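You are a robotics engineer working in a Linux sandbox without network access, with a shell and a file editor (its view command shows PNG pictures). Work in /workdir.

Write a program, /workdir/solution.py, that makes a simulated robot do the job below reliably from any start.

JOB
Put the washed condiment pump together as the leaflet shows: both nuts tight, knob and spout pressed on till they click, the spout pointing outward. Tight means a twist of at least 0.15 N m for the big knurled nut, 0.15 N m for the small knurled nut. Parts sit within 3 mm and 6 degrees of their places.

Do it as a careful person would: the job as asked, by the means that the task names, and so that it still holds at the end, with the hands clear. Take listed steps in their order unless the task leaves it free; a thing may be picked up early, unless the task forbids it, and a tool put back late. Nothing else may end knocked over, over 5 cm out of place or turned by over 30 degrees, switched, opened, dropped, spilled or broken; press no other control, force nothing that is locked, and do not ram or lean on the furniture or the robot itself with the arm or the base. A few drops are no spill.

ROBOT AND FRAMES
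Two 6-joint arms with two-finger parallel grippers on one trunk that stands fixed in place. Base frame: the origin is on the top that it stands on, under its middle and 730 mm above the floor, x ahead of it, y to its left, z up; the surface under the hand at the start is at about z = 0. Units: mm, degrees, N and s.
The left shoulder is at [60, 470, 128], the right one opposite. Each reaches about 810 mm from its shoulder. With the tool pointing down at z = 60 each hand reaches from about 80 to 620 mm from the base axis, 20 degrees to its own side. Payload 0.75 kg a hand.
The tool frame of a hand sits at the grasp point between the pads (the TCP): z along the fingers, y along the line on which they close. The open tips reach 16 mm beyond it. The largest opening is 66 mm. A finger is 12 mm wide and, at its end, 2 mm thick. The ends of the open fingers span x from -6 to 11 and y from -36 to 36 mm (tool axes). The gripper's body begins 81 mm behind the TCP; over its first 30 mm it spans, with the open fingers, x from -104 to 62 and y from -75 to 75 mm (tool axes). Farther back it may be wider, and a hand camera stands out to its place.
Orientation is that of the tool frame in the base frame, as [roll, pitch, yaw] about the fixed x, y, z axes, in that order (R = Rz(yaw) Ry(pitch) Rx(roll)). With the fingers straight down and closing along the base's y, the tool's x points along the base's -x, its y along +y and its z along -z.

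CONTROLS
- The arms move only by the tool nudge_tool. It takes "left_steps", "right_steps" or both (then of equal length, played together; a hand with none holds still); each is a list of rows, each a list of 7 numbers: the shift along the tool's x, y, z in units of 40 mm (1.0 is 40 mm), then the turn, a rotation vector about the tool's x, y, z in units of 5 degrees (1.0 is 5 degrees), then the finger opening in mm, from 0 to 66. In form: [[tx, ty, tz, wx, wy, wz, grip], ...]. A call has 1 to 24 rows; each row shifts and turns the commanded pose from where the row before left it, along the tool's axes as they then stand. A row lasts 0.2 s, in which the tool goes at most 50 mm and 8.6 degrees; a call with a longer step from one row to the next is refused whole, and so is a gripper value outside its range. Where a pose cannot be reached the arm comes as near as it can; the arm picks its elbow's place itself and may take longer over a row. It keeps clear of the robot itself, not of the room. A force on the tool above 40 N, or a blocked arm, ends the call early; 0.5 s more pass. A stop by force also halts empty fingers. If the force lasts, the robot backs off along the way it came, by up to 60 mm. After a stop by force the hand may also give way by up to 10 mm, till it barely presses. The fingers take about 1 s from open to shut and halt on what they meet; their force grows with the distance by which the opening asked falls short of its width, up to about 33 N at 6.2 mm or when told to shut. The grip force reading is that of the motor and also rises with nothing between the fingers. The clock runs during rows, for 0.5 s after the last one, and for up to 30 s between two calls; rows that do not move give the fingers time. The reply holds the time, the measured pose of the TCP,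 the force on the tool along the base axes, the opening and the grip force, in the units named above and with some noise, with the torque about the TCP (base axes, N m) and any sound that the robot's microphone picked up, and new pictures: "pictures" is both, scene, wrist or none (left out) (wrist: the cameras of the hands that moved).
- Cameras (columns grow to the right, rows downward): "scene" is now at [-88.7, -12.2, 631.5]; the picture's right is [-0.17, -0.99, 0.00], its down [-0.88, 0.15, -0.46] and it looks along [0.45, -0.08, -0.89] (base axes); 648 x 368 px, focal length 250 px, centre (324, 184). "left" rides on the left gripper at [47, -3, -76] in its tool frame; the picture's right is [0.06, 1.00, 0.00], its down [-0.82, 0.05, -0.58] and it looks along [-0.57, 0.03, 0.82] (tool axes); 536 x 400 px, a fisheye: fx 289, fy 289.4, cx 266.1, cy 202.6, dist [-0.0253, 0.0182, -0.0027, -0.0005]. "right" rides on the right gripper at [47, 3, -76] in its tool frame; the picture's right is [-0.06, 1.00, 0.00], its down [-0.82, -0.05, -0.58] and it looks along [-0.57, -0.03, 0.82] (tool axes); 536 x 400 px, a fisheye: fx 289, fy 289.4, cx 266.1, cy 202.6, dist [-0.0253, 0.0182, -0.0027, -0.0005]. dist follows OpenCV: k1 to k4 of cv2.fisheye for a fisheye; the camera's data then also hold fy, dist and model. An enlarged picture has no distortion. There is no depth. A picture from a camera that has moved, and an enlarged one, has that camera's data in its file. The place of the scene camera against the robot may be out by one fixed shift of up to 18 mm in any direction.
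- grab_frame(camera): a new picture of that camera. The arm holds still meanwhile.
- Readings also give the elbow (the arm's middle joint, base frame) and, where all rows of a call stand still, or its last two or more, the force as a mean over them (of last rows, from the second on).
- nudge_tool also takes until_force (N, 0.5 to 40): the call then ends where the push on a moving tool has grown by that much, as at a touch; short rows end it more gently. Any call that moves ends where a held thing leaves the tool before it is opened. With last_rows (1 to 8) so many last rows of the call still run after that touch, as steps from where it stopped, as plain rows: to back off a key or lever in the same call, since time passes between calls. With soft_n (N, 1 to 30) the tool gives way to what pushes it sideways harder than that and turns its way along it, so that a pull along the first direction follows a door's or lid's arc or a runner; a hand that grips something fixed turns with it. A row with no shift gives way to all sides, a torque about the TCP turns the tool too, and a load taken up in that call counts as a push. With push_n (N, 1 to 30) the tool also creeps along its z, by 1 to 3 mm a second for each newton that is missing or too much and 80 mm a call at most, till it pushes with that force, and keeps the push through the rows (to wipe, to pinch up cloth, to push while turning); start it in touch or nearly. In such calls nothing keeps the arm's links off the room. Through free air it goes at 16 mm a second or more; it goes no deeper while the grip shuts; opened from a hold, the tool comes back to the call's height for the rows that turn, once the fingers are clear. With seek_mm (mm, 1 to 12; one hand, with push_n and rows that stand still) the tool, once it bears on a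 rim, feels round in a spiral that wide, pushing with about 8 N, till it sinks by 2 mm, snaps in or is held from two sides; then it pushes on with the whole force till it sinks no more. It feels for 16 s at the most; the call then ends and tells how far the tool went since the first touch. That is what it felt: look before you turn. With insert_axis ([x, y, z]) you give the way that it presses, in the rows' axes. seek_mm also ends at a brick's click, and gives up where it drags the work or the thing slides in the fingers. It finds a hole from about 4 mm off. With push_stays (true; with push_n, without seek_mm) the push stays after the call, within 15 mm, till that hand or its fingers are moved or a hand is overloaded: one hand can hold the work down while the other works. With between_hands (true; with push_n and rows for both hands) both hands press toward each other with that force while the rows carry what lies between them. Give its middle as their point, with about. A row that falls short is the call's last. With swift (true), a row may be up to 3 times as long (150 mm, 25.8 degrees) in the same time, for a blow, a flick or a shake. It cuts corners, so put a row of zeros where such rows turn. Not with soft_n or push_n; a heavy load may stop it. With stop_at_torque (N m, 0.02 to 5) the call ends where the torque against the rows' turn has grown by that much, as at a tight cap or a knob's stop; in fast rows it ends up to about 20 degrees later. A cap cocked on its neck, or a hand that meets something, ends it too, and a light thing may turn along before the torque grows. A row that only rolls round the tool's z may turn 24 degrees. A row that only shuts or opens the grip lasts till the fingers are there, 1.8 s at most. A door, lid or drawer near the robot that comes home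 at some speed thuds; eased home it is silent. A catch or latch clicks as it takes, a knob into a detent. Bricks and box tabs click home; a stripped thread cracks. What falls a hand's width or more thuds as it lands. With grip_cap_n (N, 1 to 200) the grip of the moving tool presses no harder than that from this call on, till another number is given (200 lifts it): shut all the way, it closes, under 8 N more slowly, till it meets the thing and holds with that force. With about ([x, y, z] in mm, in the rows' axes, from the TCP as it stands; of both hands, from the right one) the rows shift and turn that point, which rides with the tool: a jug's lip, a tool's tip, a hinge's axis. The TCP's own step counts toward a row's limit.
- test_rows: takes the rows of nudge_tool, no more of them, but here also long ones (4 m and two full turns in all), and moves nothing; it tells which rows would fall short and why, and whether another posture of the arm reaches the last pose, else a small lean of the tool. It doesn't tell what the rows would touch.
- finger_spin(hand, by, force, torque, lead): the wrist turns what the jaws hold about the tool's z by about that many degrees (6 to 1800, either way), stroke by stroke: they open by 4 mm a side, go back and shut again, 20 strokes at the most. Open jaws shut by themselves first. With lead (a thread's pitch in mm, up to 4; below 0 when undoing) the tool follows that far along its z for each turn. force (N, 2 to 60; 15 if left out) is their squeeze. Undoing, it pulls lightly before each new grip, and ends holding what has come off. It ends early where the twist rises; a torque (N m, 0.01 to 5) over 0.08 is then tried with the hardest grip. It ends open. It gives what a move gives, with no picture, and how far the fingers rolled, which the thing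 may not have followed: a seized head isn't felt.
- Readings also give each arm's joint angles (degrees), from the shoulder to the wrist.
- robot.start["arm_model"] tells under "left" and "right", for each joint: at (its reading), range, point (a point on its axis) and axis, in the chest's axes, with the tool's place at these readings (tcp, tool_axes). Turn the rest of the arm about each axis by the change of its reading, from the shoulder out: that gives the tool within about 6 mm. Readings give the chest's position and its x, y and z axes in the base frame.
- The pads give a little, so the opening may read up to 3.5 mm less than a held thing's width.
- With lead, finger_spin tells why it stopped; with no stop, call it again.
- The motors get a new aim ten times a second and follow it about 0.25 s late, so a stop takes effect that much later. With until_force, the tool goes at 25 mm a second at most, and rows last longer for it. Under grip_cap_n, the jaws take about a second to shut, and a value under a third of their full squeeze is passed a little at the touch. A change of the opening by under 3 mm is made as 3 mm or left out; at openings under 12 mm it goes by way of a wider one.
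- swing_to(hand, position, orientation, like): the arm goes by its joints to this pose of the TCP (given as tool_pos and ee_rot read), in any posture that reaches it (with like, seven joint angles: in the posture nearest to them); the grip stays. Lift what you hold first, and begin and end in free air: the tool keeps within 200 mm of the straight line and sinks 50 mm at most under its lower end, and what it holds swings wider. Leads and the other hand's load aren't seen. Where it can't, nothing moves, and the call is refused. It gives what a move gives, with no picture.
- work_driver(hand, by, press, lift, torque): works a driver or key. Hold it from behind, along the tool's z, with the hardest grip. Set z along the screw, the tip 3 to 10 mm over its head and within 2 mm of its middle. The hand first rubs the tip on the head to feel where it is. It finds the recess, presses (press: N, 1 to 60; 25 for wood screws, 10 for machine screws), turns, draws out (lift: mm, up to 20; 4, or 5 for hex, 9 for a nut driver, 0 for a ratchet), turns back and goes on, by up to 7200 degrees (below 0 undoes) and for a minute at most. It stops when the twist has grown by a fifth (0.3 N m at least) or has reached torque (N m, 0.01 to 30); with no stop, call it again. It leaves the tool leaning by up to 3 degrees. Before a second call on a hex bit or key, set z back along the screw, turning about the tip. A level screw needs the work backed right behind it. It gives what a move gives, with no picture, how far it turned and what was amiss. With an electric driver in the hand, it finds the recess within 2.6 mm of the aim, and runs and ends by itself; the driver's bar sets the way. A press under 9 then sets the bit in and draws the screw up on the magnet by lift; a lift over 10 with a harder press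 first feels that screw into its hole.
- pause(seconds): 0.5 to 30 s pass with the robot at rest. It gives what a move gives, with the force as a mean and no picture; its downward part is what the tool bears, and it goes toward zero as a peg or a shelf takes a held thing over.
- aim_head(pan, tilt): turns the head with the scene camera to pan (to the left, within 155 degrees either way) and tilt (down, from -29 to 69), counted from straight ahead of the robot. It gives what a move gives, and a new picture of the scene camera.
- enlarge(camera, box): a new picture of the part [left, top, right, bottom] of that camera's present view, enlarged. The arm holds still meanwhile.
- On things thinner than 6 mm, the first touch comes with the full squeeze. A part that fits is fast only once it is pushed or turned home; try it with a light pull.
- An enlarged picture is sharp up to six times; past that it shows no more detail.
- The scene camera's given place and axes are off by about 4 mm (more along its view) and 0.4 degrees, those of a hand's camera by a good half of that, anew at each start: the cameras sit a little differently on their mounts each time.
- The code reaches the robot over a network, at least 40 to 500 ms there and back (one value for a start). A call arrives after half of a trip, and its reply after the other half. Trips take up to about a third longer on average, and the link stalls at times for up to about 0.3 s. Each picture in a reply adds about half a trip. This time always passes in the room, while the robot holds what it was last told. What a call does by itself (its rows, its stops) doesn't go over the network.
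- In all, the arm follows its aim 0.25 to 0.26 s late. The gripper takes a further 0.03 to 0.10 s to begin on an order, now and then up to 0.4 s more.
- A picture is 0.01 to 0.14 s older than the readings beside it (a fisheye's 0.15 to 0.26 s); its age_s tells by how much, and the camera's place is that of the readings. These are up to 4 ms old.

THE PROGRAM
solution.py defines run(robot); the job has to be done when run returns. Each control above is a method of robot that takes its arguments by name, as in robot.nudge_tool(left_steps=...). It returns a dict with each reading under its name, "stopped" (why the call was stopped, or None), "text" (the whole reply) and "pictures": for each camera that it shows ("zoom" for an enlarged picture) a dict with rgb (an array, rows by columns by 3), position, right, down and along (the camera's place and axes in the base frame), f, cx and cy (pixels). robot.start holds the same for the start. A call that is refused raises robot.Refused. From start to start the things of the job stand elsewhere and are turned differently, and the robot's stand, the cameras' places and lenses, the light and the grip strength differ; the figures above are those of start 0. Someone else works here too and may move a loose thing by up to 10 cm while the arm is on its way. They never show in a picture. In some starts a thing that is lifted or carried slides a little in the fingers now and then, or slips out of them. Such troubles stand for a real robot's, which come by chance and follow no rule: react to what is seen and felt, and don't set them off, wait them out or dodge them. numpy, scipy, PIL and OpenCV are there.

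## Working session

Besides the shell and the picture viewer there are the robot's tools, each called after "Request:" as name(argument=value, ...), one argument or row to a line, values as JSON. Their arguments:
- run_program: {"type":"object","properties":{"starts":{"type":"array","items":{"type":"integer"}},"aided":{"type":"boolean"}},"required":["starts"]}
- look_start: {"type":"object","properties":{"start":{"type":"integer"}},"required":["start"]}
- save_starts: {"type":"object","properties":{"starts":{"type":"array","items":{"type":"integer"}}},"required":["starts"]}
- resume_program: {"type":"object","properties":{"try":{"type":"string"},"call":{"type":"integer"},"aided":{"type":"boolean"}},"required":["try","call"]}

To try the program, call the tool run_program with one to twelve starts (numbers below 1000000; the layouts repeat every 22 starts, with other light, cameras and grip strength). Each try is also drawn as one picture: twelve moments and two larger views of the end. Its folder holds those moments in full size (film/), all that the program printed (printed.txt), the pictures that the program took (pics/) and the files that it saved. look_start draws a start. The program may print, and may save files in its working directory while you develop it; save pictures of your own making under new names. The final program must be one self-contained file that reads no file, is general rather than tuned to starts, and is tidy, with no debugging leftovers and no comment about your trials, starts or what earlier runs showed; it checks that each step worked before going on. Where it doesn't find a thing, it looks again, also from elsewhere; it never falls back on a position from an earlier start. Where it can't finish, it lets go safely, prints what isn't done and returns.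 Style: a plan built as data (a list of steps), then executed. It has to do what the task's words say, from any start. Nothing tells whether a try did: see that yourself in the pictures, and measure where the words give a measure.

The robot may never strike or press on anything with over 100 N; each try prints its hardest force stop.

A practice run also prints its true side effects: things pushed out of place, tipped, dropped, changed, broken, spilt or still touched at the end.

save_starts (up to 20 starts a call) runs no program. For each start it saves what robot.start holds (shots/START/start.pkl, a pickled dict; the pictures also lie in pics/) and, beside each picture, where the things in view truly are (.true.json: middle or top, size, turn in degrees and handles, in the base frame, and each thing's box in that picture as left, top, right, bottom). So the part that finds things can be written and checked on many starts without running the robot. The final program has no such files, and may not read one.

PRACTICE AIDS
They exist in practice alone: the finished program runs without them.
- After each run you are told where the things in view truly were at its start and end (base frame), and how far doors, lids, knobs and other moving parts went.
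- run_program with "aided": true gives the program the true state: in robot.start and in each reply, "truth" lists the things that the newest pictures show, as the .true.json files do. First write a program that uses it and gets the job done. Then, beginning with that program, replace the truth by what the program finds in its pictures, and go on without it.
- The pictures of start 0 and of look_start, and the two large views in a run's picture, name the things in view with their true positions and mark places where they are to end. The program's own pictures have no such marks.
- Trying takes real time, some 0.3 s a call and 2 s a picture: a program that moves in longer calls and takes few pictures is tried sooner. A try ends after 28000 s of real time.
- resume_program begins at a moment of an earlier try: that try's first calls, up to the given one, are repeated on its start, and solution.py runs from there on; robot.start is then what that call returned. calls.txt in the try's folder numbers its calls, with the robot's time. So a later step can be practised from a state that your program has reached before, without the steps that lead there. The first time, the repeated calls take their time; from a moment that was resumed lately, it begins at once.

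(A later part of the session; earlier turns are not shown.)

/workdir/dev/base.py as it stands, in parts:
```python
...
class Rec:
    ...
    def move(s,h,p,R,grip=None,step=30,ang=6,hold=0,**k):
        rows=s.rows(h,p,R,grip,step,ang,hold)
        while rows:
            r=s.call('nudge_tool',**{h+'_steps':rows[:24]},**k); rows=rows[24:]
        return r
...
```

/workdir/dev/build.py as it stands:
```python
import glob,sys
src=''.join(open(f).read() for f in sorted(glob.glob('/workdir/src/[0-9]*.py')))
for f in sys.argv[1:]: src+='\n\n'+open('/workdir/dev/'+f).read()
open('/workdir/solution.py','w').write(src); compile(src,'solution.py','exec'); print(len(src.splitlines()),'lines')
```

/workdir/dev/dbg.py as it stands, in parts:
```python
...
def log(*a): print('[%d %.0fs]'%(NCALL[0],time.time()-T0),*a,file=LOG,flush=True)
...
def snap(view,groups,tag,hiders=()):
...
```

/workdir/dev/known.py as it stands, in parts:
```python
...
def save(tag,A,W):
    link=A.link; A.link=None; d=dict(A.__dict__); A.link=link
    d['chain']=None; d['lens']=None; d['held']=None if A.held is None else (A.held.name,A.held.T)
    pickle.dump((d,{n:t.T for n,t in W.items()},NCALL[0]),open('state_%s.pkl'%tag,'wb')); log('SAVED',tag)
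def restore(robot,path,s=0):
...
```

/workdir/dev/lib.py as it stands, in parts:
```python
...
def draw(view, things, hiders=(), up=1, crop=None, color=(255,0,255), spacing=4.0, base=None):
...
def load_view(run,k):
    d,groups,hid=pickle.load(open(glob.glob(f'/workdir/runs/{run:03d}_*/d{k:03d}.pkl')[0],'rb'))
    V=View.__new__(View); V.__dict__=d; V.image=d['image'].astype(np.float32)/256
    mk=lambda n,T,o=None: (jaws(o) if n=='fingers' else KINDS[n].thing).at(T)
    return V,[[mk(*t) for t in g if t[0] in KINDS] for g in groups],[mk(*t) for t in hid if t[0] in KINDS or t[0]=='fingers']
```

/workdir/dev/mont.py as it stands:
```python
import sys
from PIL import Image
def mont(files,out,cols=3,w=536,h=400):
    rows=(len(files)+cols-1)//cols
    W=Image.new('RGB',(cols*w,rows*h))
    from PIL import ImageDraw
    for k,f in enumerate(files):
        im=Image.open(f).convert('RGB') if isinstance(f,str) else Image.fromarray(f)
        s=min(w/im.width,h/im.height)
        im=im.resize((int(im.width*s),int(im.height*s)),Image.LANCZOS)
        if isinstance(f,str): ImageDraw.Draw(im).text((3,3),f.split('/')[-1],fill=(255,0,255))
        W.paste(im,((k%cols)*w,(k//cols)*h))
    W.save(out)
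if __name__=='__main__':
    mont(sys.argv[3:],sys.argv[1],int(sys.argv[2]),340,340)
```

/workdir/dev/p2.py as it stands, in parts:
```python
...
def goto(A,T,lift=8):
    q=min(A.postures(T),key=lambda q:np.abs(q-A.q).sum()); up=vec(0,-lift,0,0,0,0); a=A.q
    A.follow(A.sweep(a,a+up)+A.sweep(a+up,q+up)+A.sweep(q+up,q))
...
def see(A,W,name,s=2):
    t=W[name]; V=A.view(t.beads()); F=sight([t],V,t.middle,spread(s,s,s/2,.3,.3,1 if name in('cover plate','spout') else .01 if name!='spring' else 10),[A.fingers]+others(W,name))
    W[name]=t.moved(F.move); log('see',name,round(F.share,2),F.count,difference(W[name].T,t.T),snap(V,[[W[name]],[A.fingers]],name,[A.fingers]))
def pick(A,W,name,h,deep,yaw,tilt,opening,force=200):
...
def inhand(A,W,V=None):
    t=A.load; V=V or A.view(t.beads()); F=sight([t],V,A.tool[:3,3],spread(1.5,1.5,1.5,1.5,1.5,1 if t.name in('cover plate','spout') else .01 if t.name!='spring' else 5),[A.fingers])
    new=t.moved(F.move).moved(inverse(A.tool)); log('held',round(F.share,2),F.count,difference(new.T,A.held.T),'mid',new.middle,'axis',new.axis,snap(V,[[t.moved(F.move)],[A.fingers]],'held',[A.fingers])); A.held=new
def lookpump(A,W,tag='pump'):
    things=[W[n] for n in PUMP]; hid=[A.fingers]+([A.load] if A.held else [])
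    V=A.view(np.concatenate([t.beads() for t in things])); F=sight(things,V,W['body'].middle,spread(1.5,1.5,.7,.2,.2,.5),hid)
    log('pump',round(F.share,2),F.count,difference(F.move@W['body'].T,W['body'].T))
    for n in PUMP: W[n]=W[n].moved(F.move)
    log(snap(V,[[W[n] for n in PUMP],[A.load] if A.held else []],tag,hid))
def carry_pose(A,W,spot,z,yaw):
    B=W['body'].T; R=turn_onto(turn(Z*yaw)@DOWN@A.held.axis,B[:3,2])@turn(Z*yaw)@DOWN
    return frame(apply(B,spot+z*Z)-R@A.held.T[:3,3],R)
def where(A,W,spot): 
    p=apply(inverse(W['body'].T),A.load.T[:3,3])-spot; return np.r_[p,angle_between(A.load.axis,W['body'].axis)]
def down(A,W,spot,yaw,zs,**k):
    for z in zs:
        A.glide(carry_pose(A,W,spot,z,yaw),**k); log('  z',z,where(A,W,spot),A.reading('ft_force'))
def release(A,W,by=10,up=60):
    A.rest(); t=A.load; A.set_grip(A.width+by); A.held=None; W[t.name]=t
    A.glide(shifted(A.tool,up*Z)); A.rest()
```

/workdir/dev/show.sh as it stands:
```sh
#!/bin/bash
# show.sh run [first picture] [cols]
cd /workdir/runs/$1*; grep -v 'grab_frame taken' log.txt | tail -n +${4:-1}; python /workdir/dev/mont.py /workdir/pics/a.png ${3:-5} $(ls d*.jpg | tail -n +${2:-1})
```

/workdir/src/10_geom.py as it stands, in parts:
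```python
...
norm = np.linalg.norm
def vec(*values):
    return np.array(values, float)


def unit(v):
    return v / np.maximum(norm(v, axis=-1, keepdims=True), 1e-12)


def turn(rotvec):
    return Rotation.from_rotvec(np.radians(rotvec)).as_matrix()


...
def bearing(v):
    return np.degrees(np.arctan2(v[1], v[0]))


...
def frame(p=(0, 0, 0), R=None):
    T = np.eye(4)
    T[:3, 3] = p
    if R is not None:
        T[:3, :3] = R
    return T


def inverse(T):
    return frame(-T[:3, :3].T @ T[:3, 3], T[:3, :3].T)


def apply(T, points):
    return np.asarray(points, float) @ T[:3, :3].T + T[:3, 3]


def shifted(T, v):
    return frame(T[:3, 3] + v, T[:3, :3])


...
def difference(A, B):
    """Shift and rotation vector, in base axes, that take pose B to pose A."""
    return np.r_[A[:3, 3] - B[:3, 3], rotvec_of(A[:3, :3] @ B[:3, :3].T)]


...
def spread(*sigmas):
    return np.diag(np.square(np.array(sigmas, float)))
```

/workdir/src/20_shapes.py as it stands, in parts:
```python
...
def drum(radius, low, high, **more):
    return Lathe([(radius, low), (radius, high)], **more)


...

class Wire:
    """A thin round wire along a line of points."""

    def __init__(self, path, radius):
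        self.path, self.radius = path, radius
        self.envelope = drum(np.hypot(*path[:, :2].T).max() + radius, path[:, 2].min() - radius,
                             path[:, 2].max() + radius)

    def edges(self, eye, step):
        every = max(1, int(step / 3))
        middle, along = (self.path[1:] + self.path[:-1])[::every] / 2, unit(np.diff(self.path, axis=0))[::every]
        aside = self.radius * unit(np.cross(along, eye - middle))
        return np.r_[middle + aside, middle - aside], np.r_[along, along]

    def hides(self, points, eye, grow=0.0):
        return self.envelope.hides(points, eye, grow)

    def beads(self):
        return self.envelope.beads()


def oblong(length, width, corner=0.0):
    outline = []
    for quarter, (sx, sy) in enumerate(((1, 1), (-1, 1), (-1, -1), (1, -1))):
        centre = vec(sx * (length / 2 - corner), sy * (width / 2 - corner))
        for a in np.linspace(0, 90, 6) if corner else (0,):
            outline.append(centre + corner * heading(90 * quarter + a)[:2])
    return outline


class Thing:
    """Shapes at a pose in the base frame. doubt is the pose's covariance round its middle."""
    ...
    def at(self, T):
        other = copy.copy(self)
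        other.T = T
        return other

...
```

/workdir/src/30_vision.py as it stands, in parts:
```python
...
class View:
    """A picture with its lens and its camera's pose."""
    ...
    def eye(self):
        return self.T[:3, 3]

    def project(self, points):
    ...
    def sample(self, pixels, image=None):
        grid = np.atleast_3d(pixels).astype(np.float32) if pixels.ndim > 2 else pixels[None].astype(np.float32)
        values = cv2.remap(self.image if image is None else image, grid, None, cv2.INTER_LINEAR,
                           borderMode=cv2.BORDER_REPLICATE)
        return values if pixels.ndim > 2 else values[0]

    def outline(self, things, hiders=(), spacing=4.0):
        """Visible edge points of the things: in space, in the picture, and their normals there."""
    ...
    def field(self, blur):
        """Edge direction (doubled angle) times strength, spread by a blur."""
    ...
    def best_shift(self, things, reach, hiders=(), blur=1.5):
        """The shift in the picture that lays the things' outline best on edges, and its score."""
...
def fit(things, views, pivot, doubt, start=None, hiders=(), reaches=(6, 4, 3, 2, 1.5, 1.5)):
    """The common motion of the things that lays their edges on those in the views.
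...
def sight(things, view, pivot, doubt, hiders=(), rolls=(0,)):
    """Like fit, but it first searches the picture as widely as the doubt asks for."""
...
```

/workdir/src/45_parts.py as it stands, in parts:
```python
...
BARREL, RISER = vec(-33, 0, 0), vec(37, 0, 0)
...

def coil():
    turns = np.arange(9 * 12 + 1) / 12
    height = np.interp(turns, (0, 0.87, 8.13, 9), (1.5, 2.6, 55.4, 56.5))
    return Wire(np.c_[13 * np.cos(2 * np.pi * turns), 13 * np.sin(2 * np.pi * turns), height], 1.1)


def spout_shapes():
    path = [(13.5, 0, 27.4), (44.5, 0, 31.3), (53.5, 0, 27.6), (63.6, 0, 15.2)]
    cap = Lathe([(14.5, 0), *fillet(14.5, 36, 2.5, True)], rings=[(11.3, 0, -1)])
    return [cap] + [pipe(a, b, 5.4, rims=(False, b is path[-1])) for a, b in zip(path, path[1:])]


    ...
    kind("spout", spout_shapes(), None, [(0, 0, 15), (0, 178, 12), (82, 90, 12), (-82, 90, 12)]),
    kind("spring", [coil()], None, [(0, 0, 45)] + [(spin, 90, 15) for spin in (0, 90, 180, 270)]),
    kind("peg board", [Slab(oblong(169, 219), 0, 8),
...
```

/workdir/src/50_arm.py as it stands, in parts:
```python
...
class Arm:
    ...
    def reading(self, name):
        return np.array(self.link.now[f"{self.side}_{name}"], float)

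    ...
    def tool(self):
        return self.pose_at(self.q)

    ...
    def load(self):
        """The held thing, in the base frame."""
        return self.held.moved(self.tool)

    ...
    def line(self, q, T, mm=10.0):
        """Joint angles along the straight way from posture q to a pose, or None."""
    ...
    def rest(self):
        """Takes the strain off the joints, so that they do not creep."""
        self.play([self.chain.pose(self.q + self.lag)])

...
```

View /workdir/pics/a.png

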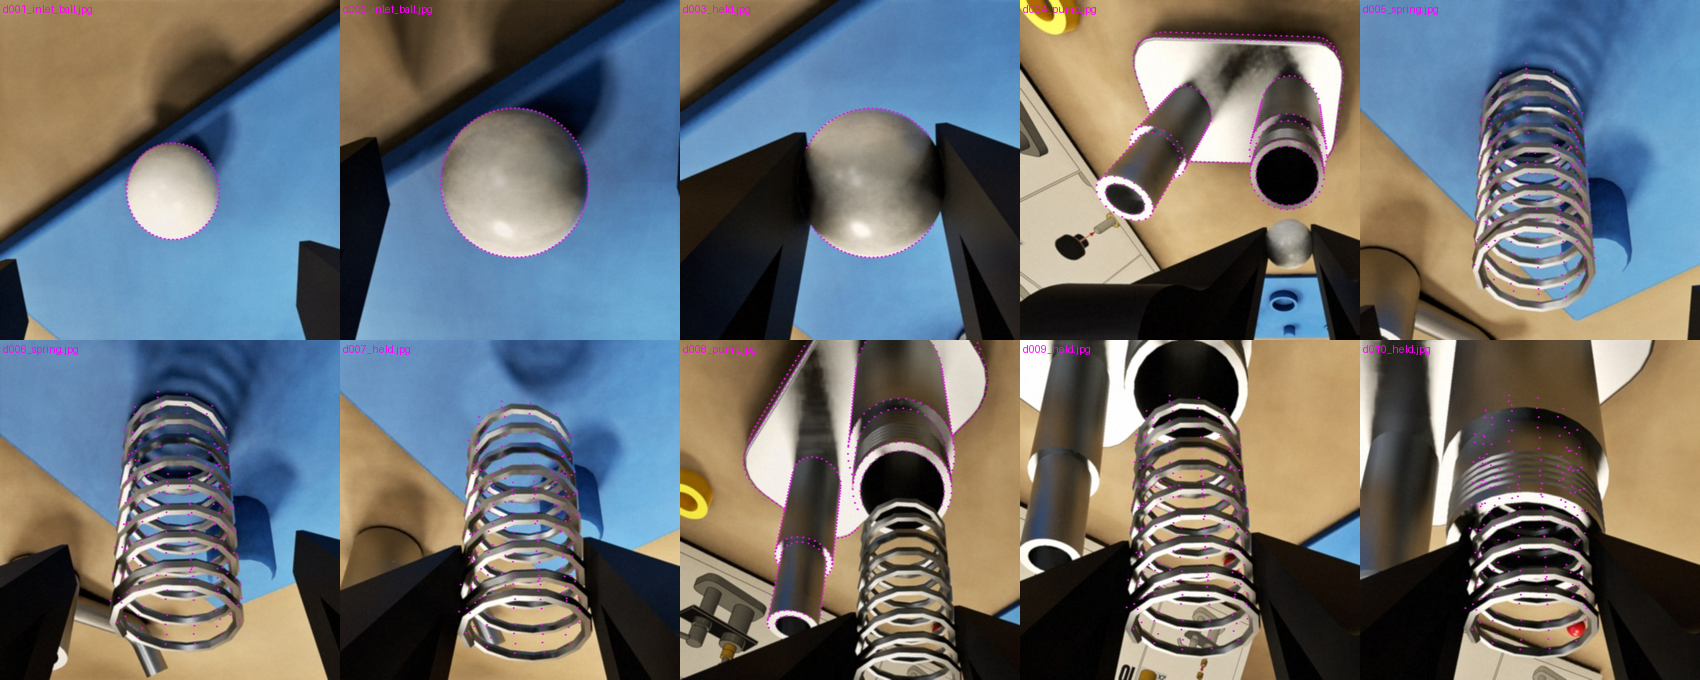

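```bash
cd /workdir; cat >> dev/p2.py <<'E'
def seek(A,W,spot,**k):
    t=A.link.now['time_s']
    r=A.link('nudge_tool',right_steps=[[0,0,0,0,0,0,A.grip]]*2,insert_axis=(A.tool[:3,:3].T@-Z).tolist(),**k); log('seek',where(A,W,spot),A.reading('ft_force'),round(r['time_s']-t,1))
    A.aim=A.read_pose; A.lag=vec(0,-.35,-.5,0,.3,0)
def scene(A,W,tag,point=None):
    V=View(A.link.now['pictures']['scene']) if False else View(pickle.load(open('/workdir/shots/0/start.pkl','rb'))['pictures']['scene'])
    u,v=V.project(apply(W['body'].T,(0,0,130)))[0]; u=int(u-54); v=int(max(0,v-40))
    r=A.link('enlarge',camera='scene',box=[u,v,u+108,v+80]); snap(View(r['pictures']['zoom']),[],tag)
E
cat > dev/p3.py <<'E'
def run(robot):
    A,W=restore(robot,'018_start0/state_spring.pkl')
    down(A,W,BARREL,45,(115,110))
    seek(A,W,BARREL,push_n=3,seek_mm=3); release(A,W,4); W['spring']=W['spring'].at(W['body'].T@frame(BARREL+30*Z)); lookpump(A,W)
    pick(A,W,'plunger',85,10,83,0,40)
    goto(A,carry_pose(A,W,BARREL,130,90),14); A.rest(); lookpump(A,W); inhand(A,W); save('plunger',A,W)
    down(A,W,BARREL,90,(118,111))
    seek(A,W,BARREL,push_n=3,seek_mm=3); inhand(A,W); log(where(A,W,BARREL)); release(A,W,8,40); see(A,W,'plunger',3); log(apply(inverse(W['body'].T),W['plunger'].T[:3,3])); scene(A,W,'plunger')
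    pick(A,W,'cover plate',4,6,180,0,66); save('plate',A,W)
E
python dev/build.py dbg.py known.py p2.py p3.py
```

```text
1037 lines
```

Request:
resume_program(
  try="018_start0",
  call=58,
  aided=true,
)

```text
start 0: the program ran to its end; ended at 176 s after 50 calls; force stops 0; side effects: sp cover is still touched; picture: runs/019_start0/film.png
truly, at the start (base frame, mm): pump body middle [364.0, -208.0, 64.0], turned -5.0 degrees; inlet ball middle [406.0, -9.0, 18.0], turned 36.0 degrees; outlet ball middle [464.0, -43.0, 7.0], turned -135.0 degrees; spring middle [428.0, 75.0, 37.0], turned -17.0 degrees; plunger middle [116.0, 1.0, 49.0], turned -24.0 degrees; cover plate middle [451.0, -407.0, 24.0], turned -91.0 degrees; portion collar middle [267.0, -455.0, 16.0], turned 30.0 degrees; portion collar middle [467.0, -265.0, 8.0], turned 19.0 degrees; big knurled nut middle [231.0, -126.0, 11.0], turned -151.0 degrees; small knurled nut middle [331.0, -313.0, 15.0], turned -177.0 degrees; plunger knob middle [213.0, -224.0, 13.0], turned 66.0 degrees; pump spout middle [511.0, 121.0, 17.0], turned 95.0 degrees; divider middle [334.0, 380.0, 36.0], turned -90.0 degrees; dispenser lid middle [439.0, 540.0, 18.0], turned -90.0 degrees; divider middle [334.0, 347.0, 36.0], turned -90.0 degrees; label dispenser middle [304.0, 540.0, 35.0], turned -90.0 degrees
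truly, at the end (base frame, mm): pump body middle [364.0, -208.0, 64.0], turned -5.0 degrees; inlet ball middle [332.0, -207.0, 27.0], turned 72.0 degrees; outlet ball middle [464.0, -43.0, 7.0], turned -135.0 degrees; spring middle [226.0, -251.0, 14.0], turned -56.0 degrees; plunger middle [328.0, -203.0, 86.0], turned -9.0 degrees; cover plate middle [452.0, -405.0, 53.0], turned -91.0 degrees; portion collar middle [267.0, -455.0, 16.0], turned 30.0 degrees; portion collar middle [467.0, -265.0, 8.0], turned 19.0 degrees; big knurled nut middle [231.0, -126.0, 11.0], turned -151.0 degrees; small knurled nut middle [332.0, -315.0, 15.0], turned -171.0 degrees; plunger knob middle [211.0, -222.0, 13.0], turned 64.0 degrees; pump spout middle [511.0, 121.0, 17.0], turned 95.0 degrees; drying board middle [377.0, -406.0, 10.0], turned -91.0 degrees; divider middle [334.0, 380.0, 36.0], turned -90.0 degrees; dispenser lid middle [439.0, 540.0, 18.0], turned -90.0 degrees; divider middle [334.0, 347.0, 36.0], turned -90.0 degrees
```

```bash
/workdir/dev/show.sh 019 1 5 1
```

```text
[59 45s]   z 115 [ -0.26  -0.89 113.46   0.18] [-0.2 -0.3  0.6]
[60 46s]   z 110 [ -0.07  -0.21 110.6    0.25] [ 0.9 -0.2  2.3]
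[61 69s] TEXT nudge_tool the right tool went since the first touch: [1.6, 1.0, -1.5]
[61 69s] seek [  3.3    1.9  104.78   0.42] [-0.9  0.5  5.7] 17.8
[66 74s] pump 0.82 646 [ 0.36 -0.09  0.21  0.06 -0.02 -0.  ]
[66 74s] d001_pump.jpg
[69 79s] cal 0.81 335 [0.11 0.14 0.28 0.04 0.02 0.01]
[70 80s] see plunger 0.83 475 [-0.31 -0.22  1.62  0.22 -0.06  0.  ] d002_plunger.jpg
[71 81s]   k 25 [-0.19 -2.68 -2.53] [0.2 0.3 2.7]
[72 82s]   k 10 [ 0.25 -0.16 -0.48] [ 0.1 -0.3  3. ]
[73 82s]   k 4 [ 0.48 -0.31 -0.3 ] [0.6 1.2 3.2]
[74 83s]   k 0 [ 0.59 -0.17 -1.94] [-0.6 -2.4  2. ]
[76 85s] see plunger 0.82 497 [-0.19  0.39 -0.32  0.19  0.02  0.  ] d003_plunger.jpg
[76 85s] at [ 0.66  0.52 -1.62 -0.59  0.07  0.07]
[77 86s] width 10.5 33.0 [ 0.77  1.01 -1.12 -0.5   0.01  0.08]
[80 89s] held 0.73 424 [-0.1  -0.09 -0.1  -0.21 -0.02 -0.  ] mid [ 2.71  0.21 41.54] axis [ 0.01 -0.   -1.  ] d004_held.jpg
[83 95s] pump 0.67 627 [-0.78 -0.06 -0.2  -0.02 -0.06  0.06]
[83 95s] d005_pump.jpg
[84 96s] held 0.76 429 [ 1.89 -0.34  0.17  0.22  1.3  -0.02] mid [ 3.5   0.06 41.71] axis [-0.01 -0.   -1.  ] d006_held.jpg
[84 96s] SAVED plunger
[85 97s]   z 118 [  1.41   0.04 117.96   0.21] [5.8 5.7 2.7]
[86 98s]   z 111 [ -1.02  -0.95 109.69   0.22] [0.6 0.4 1.5]
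[87 121s] TEXT nudge_tool the right tool went since the first touch: [-0.5, -1.1, -1.3]
[87 121s] seek [-0.09 -2.33 36.28  0.14] [4.8 4.  4.3] 24.5
[88 123s] held 0.16 400 [-6.14 -0.   -1.63 -0.54 -2.66  0.01] mid [-0.38 -0.41 40.12] axis [ 0.03 -0.01 -1.  ] d007_held.jpg
[88 123s] [-0.5   3.77 38.01  2.84]
[93 128s] see plunger 0.44 122 [-3.89  5.91 -2.94 -0.24 -0.33  0.  ] d008_plunger.jpg
[93 128s] [-38.21   8.72  35.14]
[97 134s] cal 0.79 788 [ 0.35 -0.14 -0.42  0.04  0.08  0.04]
[98 135s] see cover plate 0.85 293 [-0.44  0.03  0.48 -0.01  0.02 -0.14] d010_cover_plate.jpg
[99 136s]   k 25 [-0.47 -0.49  1.44] [0.2 1.1 3.5]
[100 136s]   k 10 [ 0.14  0.19 -0.74] [ 1.  -0.3  2.3]
[101 137s]   k 4 [-0.03 -0.27  0.03] [1.  0.7 3.4]
[102 138s]   k 0 [0.71 0.34 0.2 ] [ 1.  -0.5  2.3]
[104 139s] see cover plate 0.83 334 [ 0.2   0.23 -0.17 -0.08 -0.03 -0.04] d011_cover_plate.jpg
[104 139s] at [ 0.59  0.1   0.44  0.18 -0.02 -0.01]
[105 141s] width 57.1 32.8 [ 1.3   0.56  0.94  0.22 -0.17  0.01]
[108 145s] held 0.87 314 [-0.39 -1.28  0.18  0.08 -0.03 -0.07] mid [ 2.23  0.05 11.6 ] axis [-0. -0. -1.] d012_held.jpg
[108 145s] SAVED plate
```

View /workdir/pics/a.png

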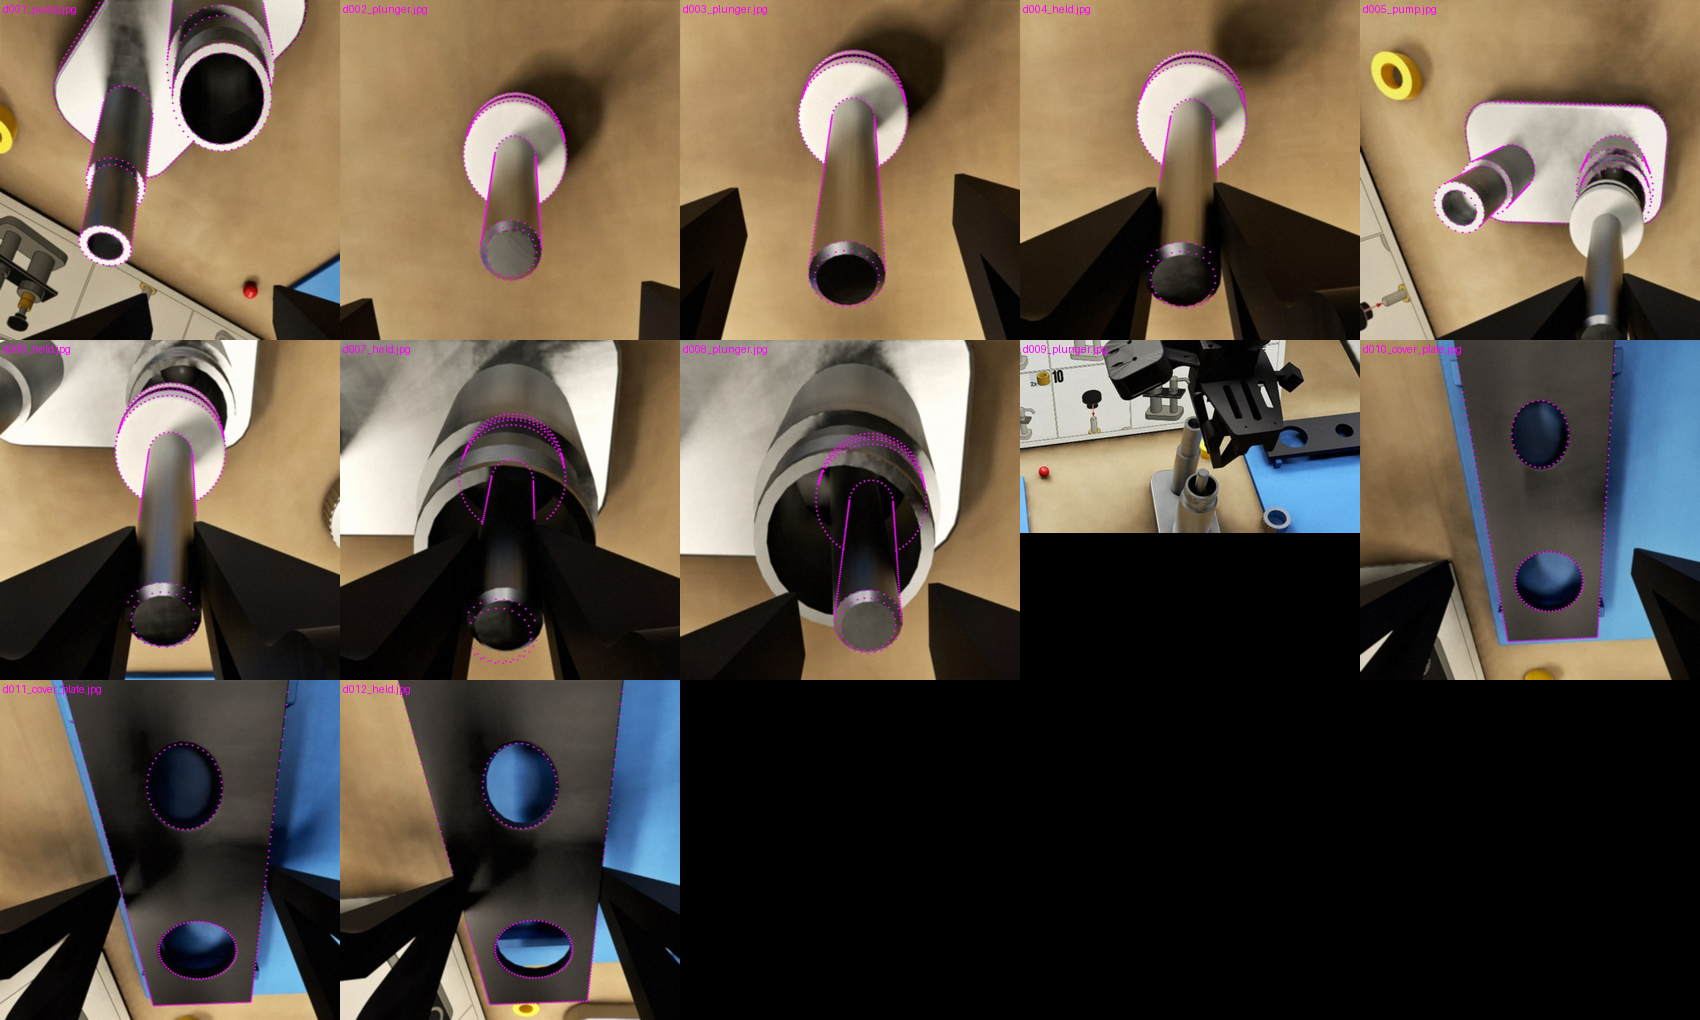

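```bash
cd /workdir/dev; cat > t19.py <<'E'
from lib import *
ims=[]
for run,k in((18,5),(18,7)):
    V,G,H=load_view(run,k); ims.append(draw(V,G[0],H,up=2,spacing=2))
Image.fromarray(np.hstack([i[:,250:850] for i in ims])).save('../pics/a.png')
E
python t19.py
```

```text
(no output)
```

View /workdir/pics/a.png

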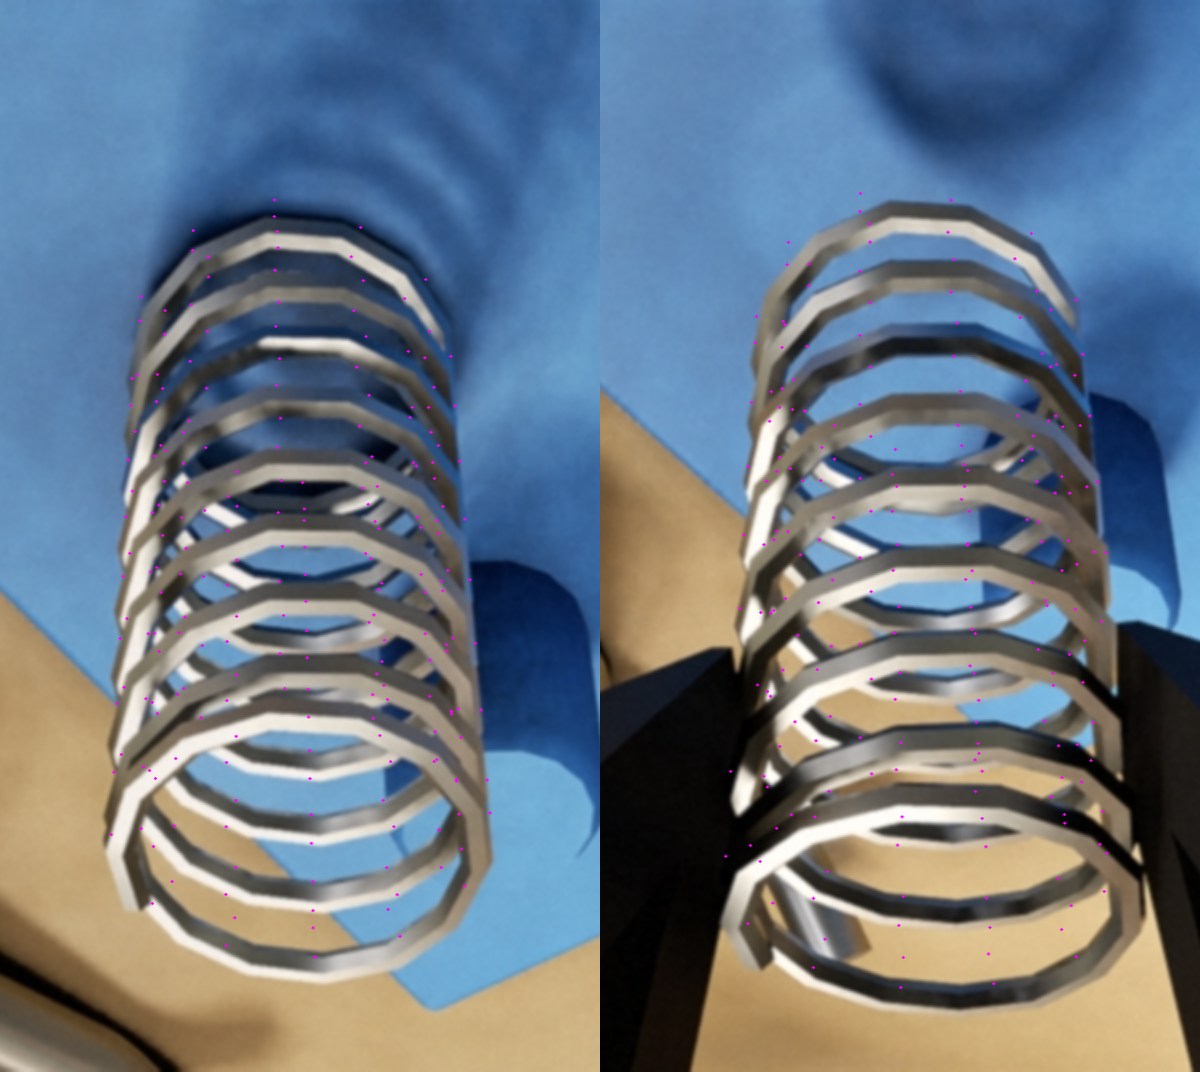

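```bash
cd /workdir; python - <<'E'
s=open('src/20_shapes.py').read()
a=s.index('class Wire:'); b=s.index('def oblong')
s=s[:a]+'''class Coil:
    """A wire of square section, wound in straight pieces through the given heights."""

    def __init__(self, radius, half, heights, pieces):
        self.radius, self.half, self.heights = radius, half, heights
        self.turns = np.arange(len(heights)) / pieces
        path = np.c_[radius * np.cos(2 * np.pi * self.turns), radius * np.sin(2 * np.pi * self.turns), heights]
        self.middles, self.along = (path[1:] + path[:-1]) / 2, unit(np.diff(path, axis=0))
        self.envelope = drum(radius + half, heights[0] - half, heights[-1] + half)

    def edges(self, eye, step):
        every = max(1, int(step / 3))
        middles, along = self.middles[::every], self.along[::every]
        out, way = unit(middles * (1, 1, 0)), eye - middles
        aside = self.half * (np.sign((way * out).sum(1, keepdims=True)) * out - np.sign(way[:, 2:]) * Z)
        points, way = np.r_[middles + aside, middles - aside], np.r_[way, way]
        ahead = -2 * (np.r_[middles, middles] * way)[:, :2].sum(1) / np.maximum((way[:, :2] ** 2).sum(1), 1e-9)
        crossing = points + ahead[:, None] * way
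        turns = (np.arctan2(crossing[:, 1], crossing[:, 0]) / (2 * np.pi) % 1)[:, None] + np.arange(self.turns[-1])
        gap = np.abs(np.interp(turns, self.turns, self.heights) - crossing[:, 2:]).min(1)
        seen = (ahead < 0) | (gap > self.half * (1 + np.abs(way[:, 2]) / norm(way[:, :2], axis=1)))
        return points[seen], np.r_[along, along][seen]

    def hides(self, points, eye, grow=0.0):
        return self.envelope.hides(points, eye, grow)

    def beads(self):
        return self.envelope.beads()


'''+s[b:]
open('src/20_shapes.py','w').write(s)
s=open('src/45_parts.py').read()
a=s.index('def coil():'); b=s.index('def spout_shapes')
s=s[:a]+s[b:]
s=s.replace('[coil()]','[Coil(13, 1.1, np.interp(np.arange(127) / 14, (0, 0.87, 8.13, 9), (1.5, 2.6, 55.4, 56.5)), 14)]')
open('src/45_parts.py','w').write(s)
E
cd dev; cat > t19.py <<'E'
from lib import *
from scipy.optimize import minimize
def spring(x,N=9,n=14):
    e,z0,z1,R,h=x; t=np.arange(int(round(N*n))+1)/n
    return Thing('spring',[Coil(R,h,np.interp(t,[0,e,N-e,N],[z0,z1,58-z1,58-z0]),n)])
def score(V,t,H,blur=1.5):
    _,px,n=V.outline([t],H); f=V.sample(px,V.field(blur)); return np.mean(f[:,0]*(n[:,0]**2-n[:,1]**2)+f[:,1]*2*n.prod(1))
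items=[]
for run,k in((18,5),(18,6),(18,7),(18,9)):
    V,G,H=load_view(run,k); items.append([V,G[0][0].T,H])
x=np.array([.87,1.2,3.2,13,1.1])
for N in (8,8.5,9,9.5,10):
    out=[]
    for V,T,H in items:
        best=max(((V.best_shift([spring(x,N).at(T@frame(R=turn(Z*a)))],12,H,2)[1],a) for a in range(0,360,10)))
        out.append(best)
    print(N,np.round(out,2).tolist())
E
python t19.py
```

```text
8 [[0.55, 130.0], [0.51, 20.0], [0.48, 40.0], [0.46, 80.0]]
8.5 [[0.59, 20.0], [0.51, 0.0], [0.51, 30.0], [0.48, 310.0]]
9 [[0.6, 300.0], [0.53, 180.0], [0.5, 260.0], [0.46, 210.0]]
9.5 [[0.57, 90.0], [0.49, 60.0], [0.47, 30.0], [0.43, 110.0]]
10 [[0.54, 350.0], [0.49, 310.0], [0.46, 290.0], [0.44, 0.0]]
```

```bash
cd /workdir/dev; cat > t20.py <<'E'
from lib import *
ims=[]
for run,k in((18,5),(18,6),(18,7)):
    V,G,H=load_view(run,k); T=G[0][0].T
    env=Thing('e',[drum(13.95,0,58,rims=(False,False))],T); F=fit([env],[V],env.middle,spread(1,1,.01,.3,.3,.01),hiders=H,reaches=(10,6,4,3,2)); T=F.move@T; print(difference(T,G[0][0].T),F.share)
    e=apply(inverse(T),V.eye); a0=bearing(e)
    A,Zz=np.meshgrid(np.radians(np.arange(-90,270,0.7)+a0),np.arange(64,-6,-0.1))
    r=np.where(np.cos(A-np.radians(a0))>0,13.9,11.8)
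    P=apply(T,np.c_[(r*np.cos(A)).ravel(),(r*np.sin(A)).ravel(),Zz.ravel()])
    im=V.sample(V.project(P).reshape(*A.shape,2)).clip(0,255).astype(np.uint8)
    for z in range(0,61,10): cv2.line(im,(0,int((64-z)*10)),(520,int((64-z)*10)),(255,0,255)); cv2.putText(im,str(z),(0,int((64-z)*10)),0,.5,(255,0,255))
    ims.append(im)
Image.fromarray(np.hstack(ims)).save('../pics/a.png')
E
python t20.py
```

```text
[ 1.71  2.37 -0.   -0.24  0.17  0.  ] 0.7416666666666667
[ 1.69  2.01  0.   -0.42  0.1  -0.  ] 0.625
[ 1.78  1.89  0.   -0.38 -0.51  0.  ] 0.5641025641025641
```

View /workdir/pics/a.png

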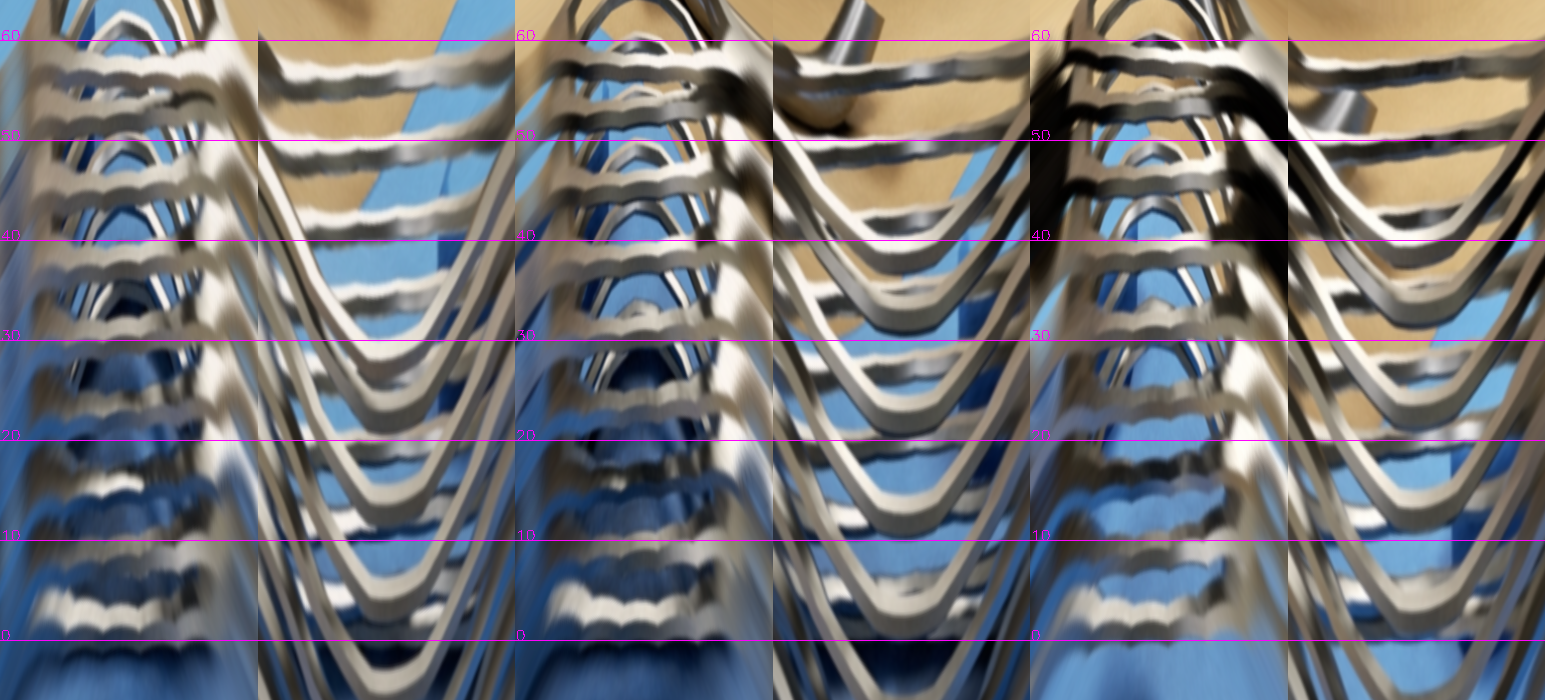

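```bash
cd /workdir/dev; cat > t19.py <<'E'
from lib import *
from scipy.optimize import minimize
def spring(x,N=9,n=14):
    e,z0,z1,R,h=x; t=np.arange(int(round(N*n))+1)/n
    return Thing('spring',[Coil(R,h,np.interp(t,[0,e,N-e,N],[z0,z1,58-z1,58-z0]),n)])
def score(V,t,H,blur=1.0):
    _,px,n=V.outline([t],H); f=V.sample(px,V.field(blur)); return np.mean(f[:,0]*(n[:,0]**2-n[:,1]**2)+f[:,1]*2*n.prod(1))
items=[]; x=np.array([.72,1,1,13,1.0])
for run,k in((18,5),(18,6),(18,7),(18,9)):
    V,G,H=load_view(run,k); T=shifted(G[0][0].T,vec(1.7,2,0)); res=[]
    for a in range(0,360,13):
        t=spring(x).at(T@frame(R=turn(Z*a))); F=sight([t],V,t.middle,spread(.7,.7,.7,.3,.3,6),H); res.append((F.share,a,F.move@t.T))
    res.sort(key=lambda r:-r[0]); print([(round(r[0],2),r[1]) for r in res[:6]],difference(res[0][2],T))
    items.append([V,res[0][2],H])
cost=lambda x:-np.mean([score(V,spring(x).at(T),H) for V,T,H in items])
for it in range(3):
    r=minimize(cost,x,method='Nelder-Mead',options=dict(maxfev=200,initial_simplex=x+np.vstack([np.zeros(5),np.eye(5)*.1]))); x=r.x; sh=[]
    for I in items:
        t=spring(x).at(I[1]); F=fit([t],[I[0]],t.middle,spread(1,1,1,1,1,5),hiders=I[2],reaches=(3,2,1.5,1.5)); I[1]=F.move@I[1]; sh.append(F.share)
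    print(x,r.fun,np.round(sh,2))
Image.fromarray(np.hstack([draw(V,[spring(x).at(T)],H,up=2)[150:1050,250:850] for V,T,H in items[::2]])).save('../pics/a.png')
E
python t19.py
```

```text
[(0.41, 65), (0.4, 26), (0.4, 104), (0.39, 13), (0.39, 208), (0.39, 325)] [ 0.75  0.49  1.21 -0.71 -0.03 68.55]
[(0.39, 312), (0.39, 195), (0.38, 65), (0.37, 338), (0.37, 78), (0.36, 13)] [ -0.42  -0.07  -0.75   0.29   0.16 -46.29]
[(0.37, 104), (0.37, 117), (0.36, 325), (0.35, 26), (0.35, 91), (0.34, 208)] [ -0.16  -0.39  -0.02   0.2    2.37 109.43]
[(0.39, 117), (0.34, 104), (0.34, 0), (0.34, 312), (0.34, 338), (0.33, 78)] [ -0.8   -1.11   0.72  -1.26  -0.74 113.3 ]
[ 0.72  1.09  0.99 13.08  0.96] -0.3286210633189273 [0.3  0.37 0.4  0.41]
[ 0.72  1.11  0.98 13.15  0.93] -0.34158417299213334 [0.32 0.33 0.49 0.44]
[ 0.73  1.19  1.04 13.19  0.9 ] -0.36615724955256146 [0.32 0.31 0.53 0.51]
```

View /workdir/pics/a.png

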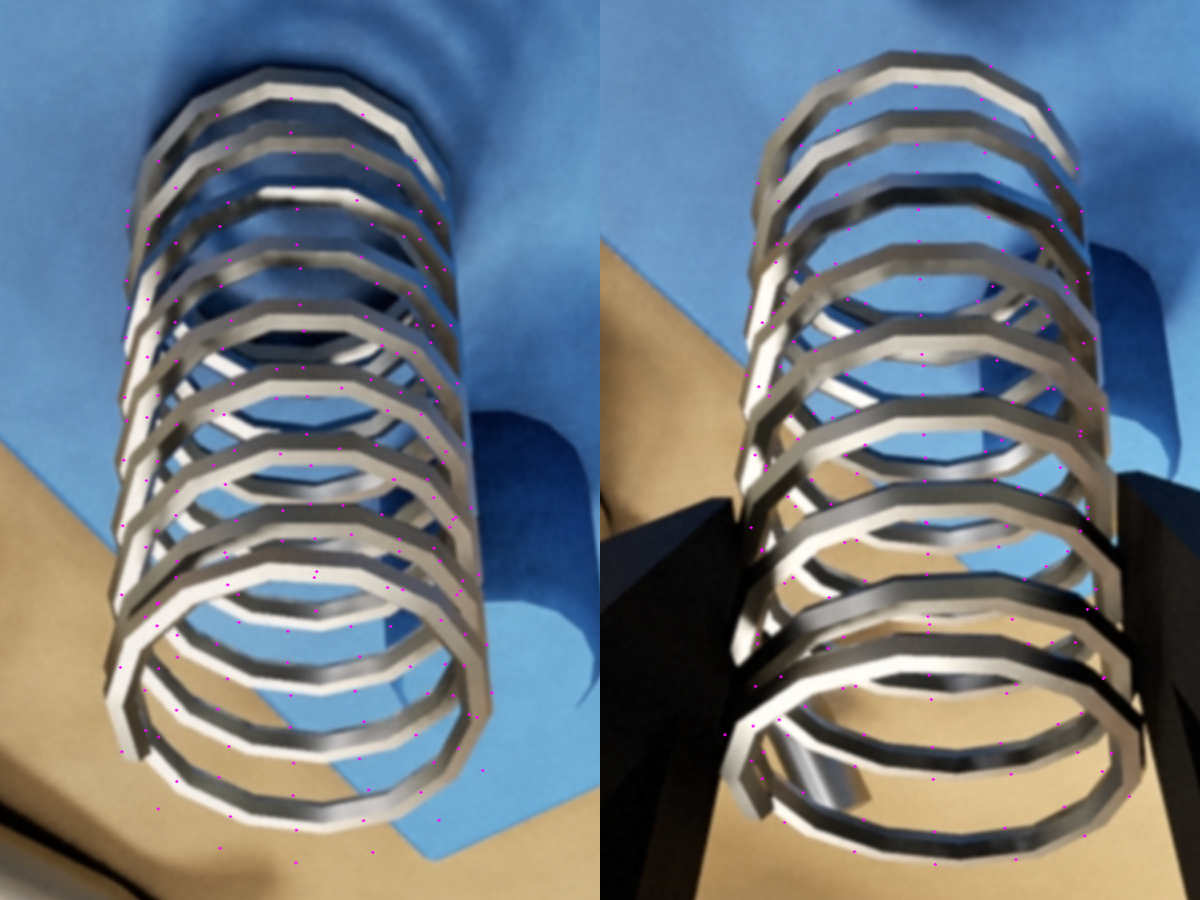

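```bash
cd /workdir; python - <<'E'
s=open('src/20_shapes.py').read()
s=s.replace('''        aside = self.half * (np.sign((way * out).sum(1, keepdims=True)) * out - np.sign(way[:, 2:]) * Z)
        points, way = np.r_[middles + aside, middles - aside], np.r_[way, way]
        ahead = -2 * (np.r_[middles, middles] * way)[:, :2].sum(1) / np.maximum((way[:, :2] ** 2).sum(1), 1e-9)
''','''        side, top = self.half * np.sign((way * out).sum(1, keepdims=True)) * out, self.half * np.sign(way[:, 2:]) * Z
        corners = [side - top, top - side] + [side + top] * int(step < self.half * 1.5)
        points = np.concatenate([middles + corner for corner in corners])
        middles, along, way = (np.tile(values, (len(corners), 1)) for values in (middles, along, way))
        ahead = -2 * (middles * way)[:, :2].sum(1) / np.maximum((way[:, :2] ** 2).sum(1), 1e-9)
''').replace("return points[seen], np.r_[along, along][seen]","return points[seen], along[seen]")
open('src/20_shapes.py','w').write(s)
s=open('dev/t19.py').read()
s=s.replace("for a in range(0,360,13):","for a in bearing(apply(inverse(T),V.eye))+np.arange(90,140,4):").replace("vec(1.7,2,0)","vec(1.2,1.2,0)").replace("(round(r[0],2),r[1])","(round(r[0],2),int(r[1]))")
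open('dev/t19.py','w').write(s)
E
cd dev; python t19.py
```

```text
[(0.49, 116), (0.45, 128), (0.45, 136), (0.42, 132), (0.42, 108), (0.42, 148)] [ -0.05   0.45   0.58  -0.41  -0.26 119.66]
[(0.46, 122), (0.45, 86), (0.43, 102), (0.43, 106), (0.43, 90), (0.43, 110)] [  0.07   0.32   0.8   -0.17  -0.22 117.55]
[(0.45, 114), (0.44, 118), (0.44, 110), (0.42, 94), (0.42, 106), (0.41, 90)] [ -0.08   0.15   0.89   0.35   1.88 111.2 ]
[(0.46, 103), (0.45, 111), (0.43, 107), (0.43, 91), (0.42, 87), (0.42, 123)] [  0.22   0.1    0.69  -1.04  -0.68 108.93]
[ 0.73  1.24  0.98 13.04  0.97] -0.39161115131170837 [0.43 0.44 0.42 0.43]
[ 0.75  1.15  1.06 13.23  0.77] -0.43581705868166465 [0.48 0.47 0.46 0.49]
[ 0.75  1.21  1.07 13.18  0.79] -0.4587247154000729 [0.47 0.45 0.49 0.47]
```

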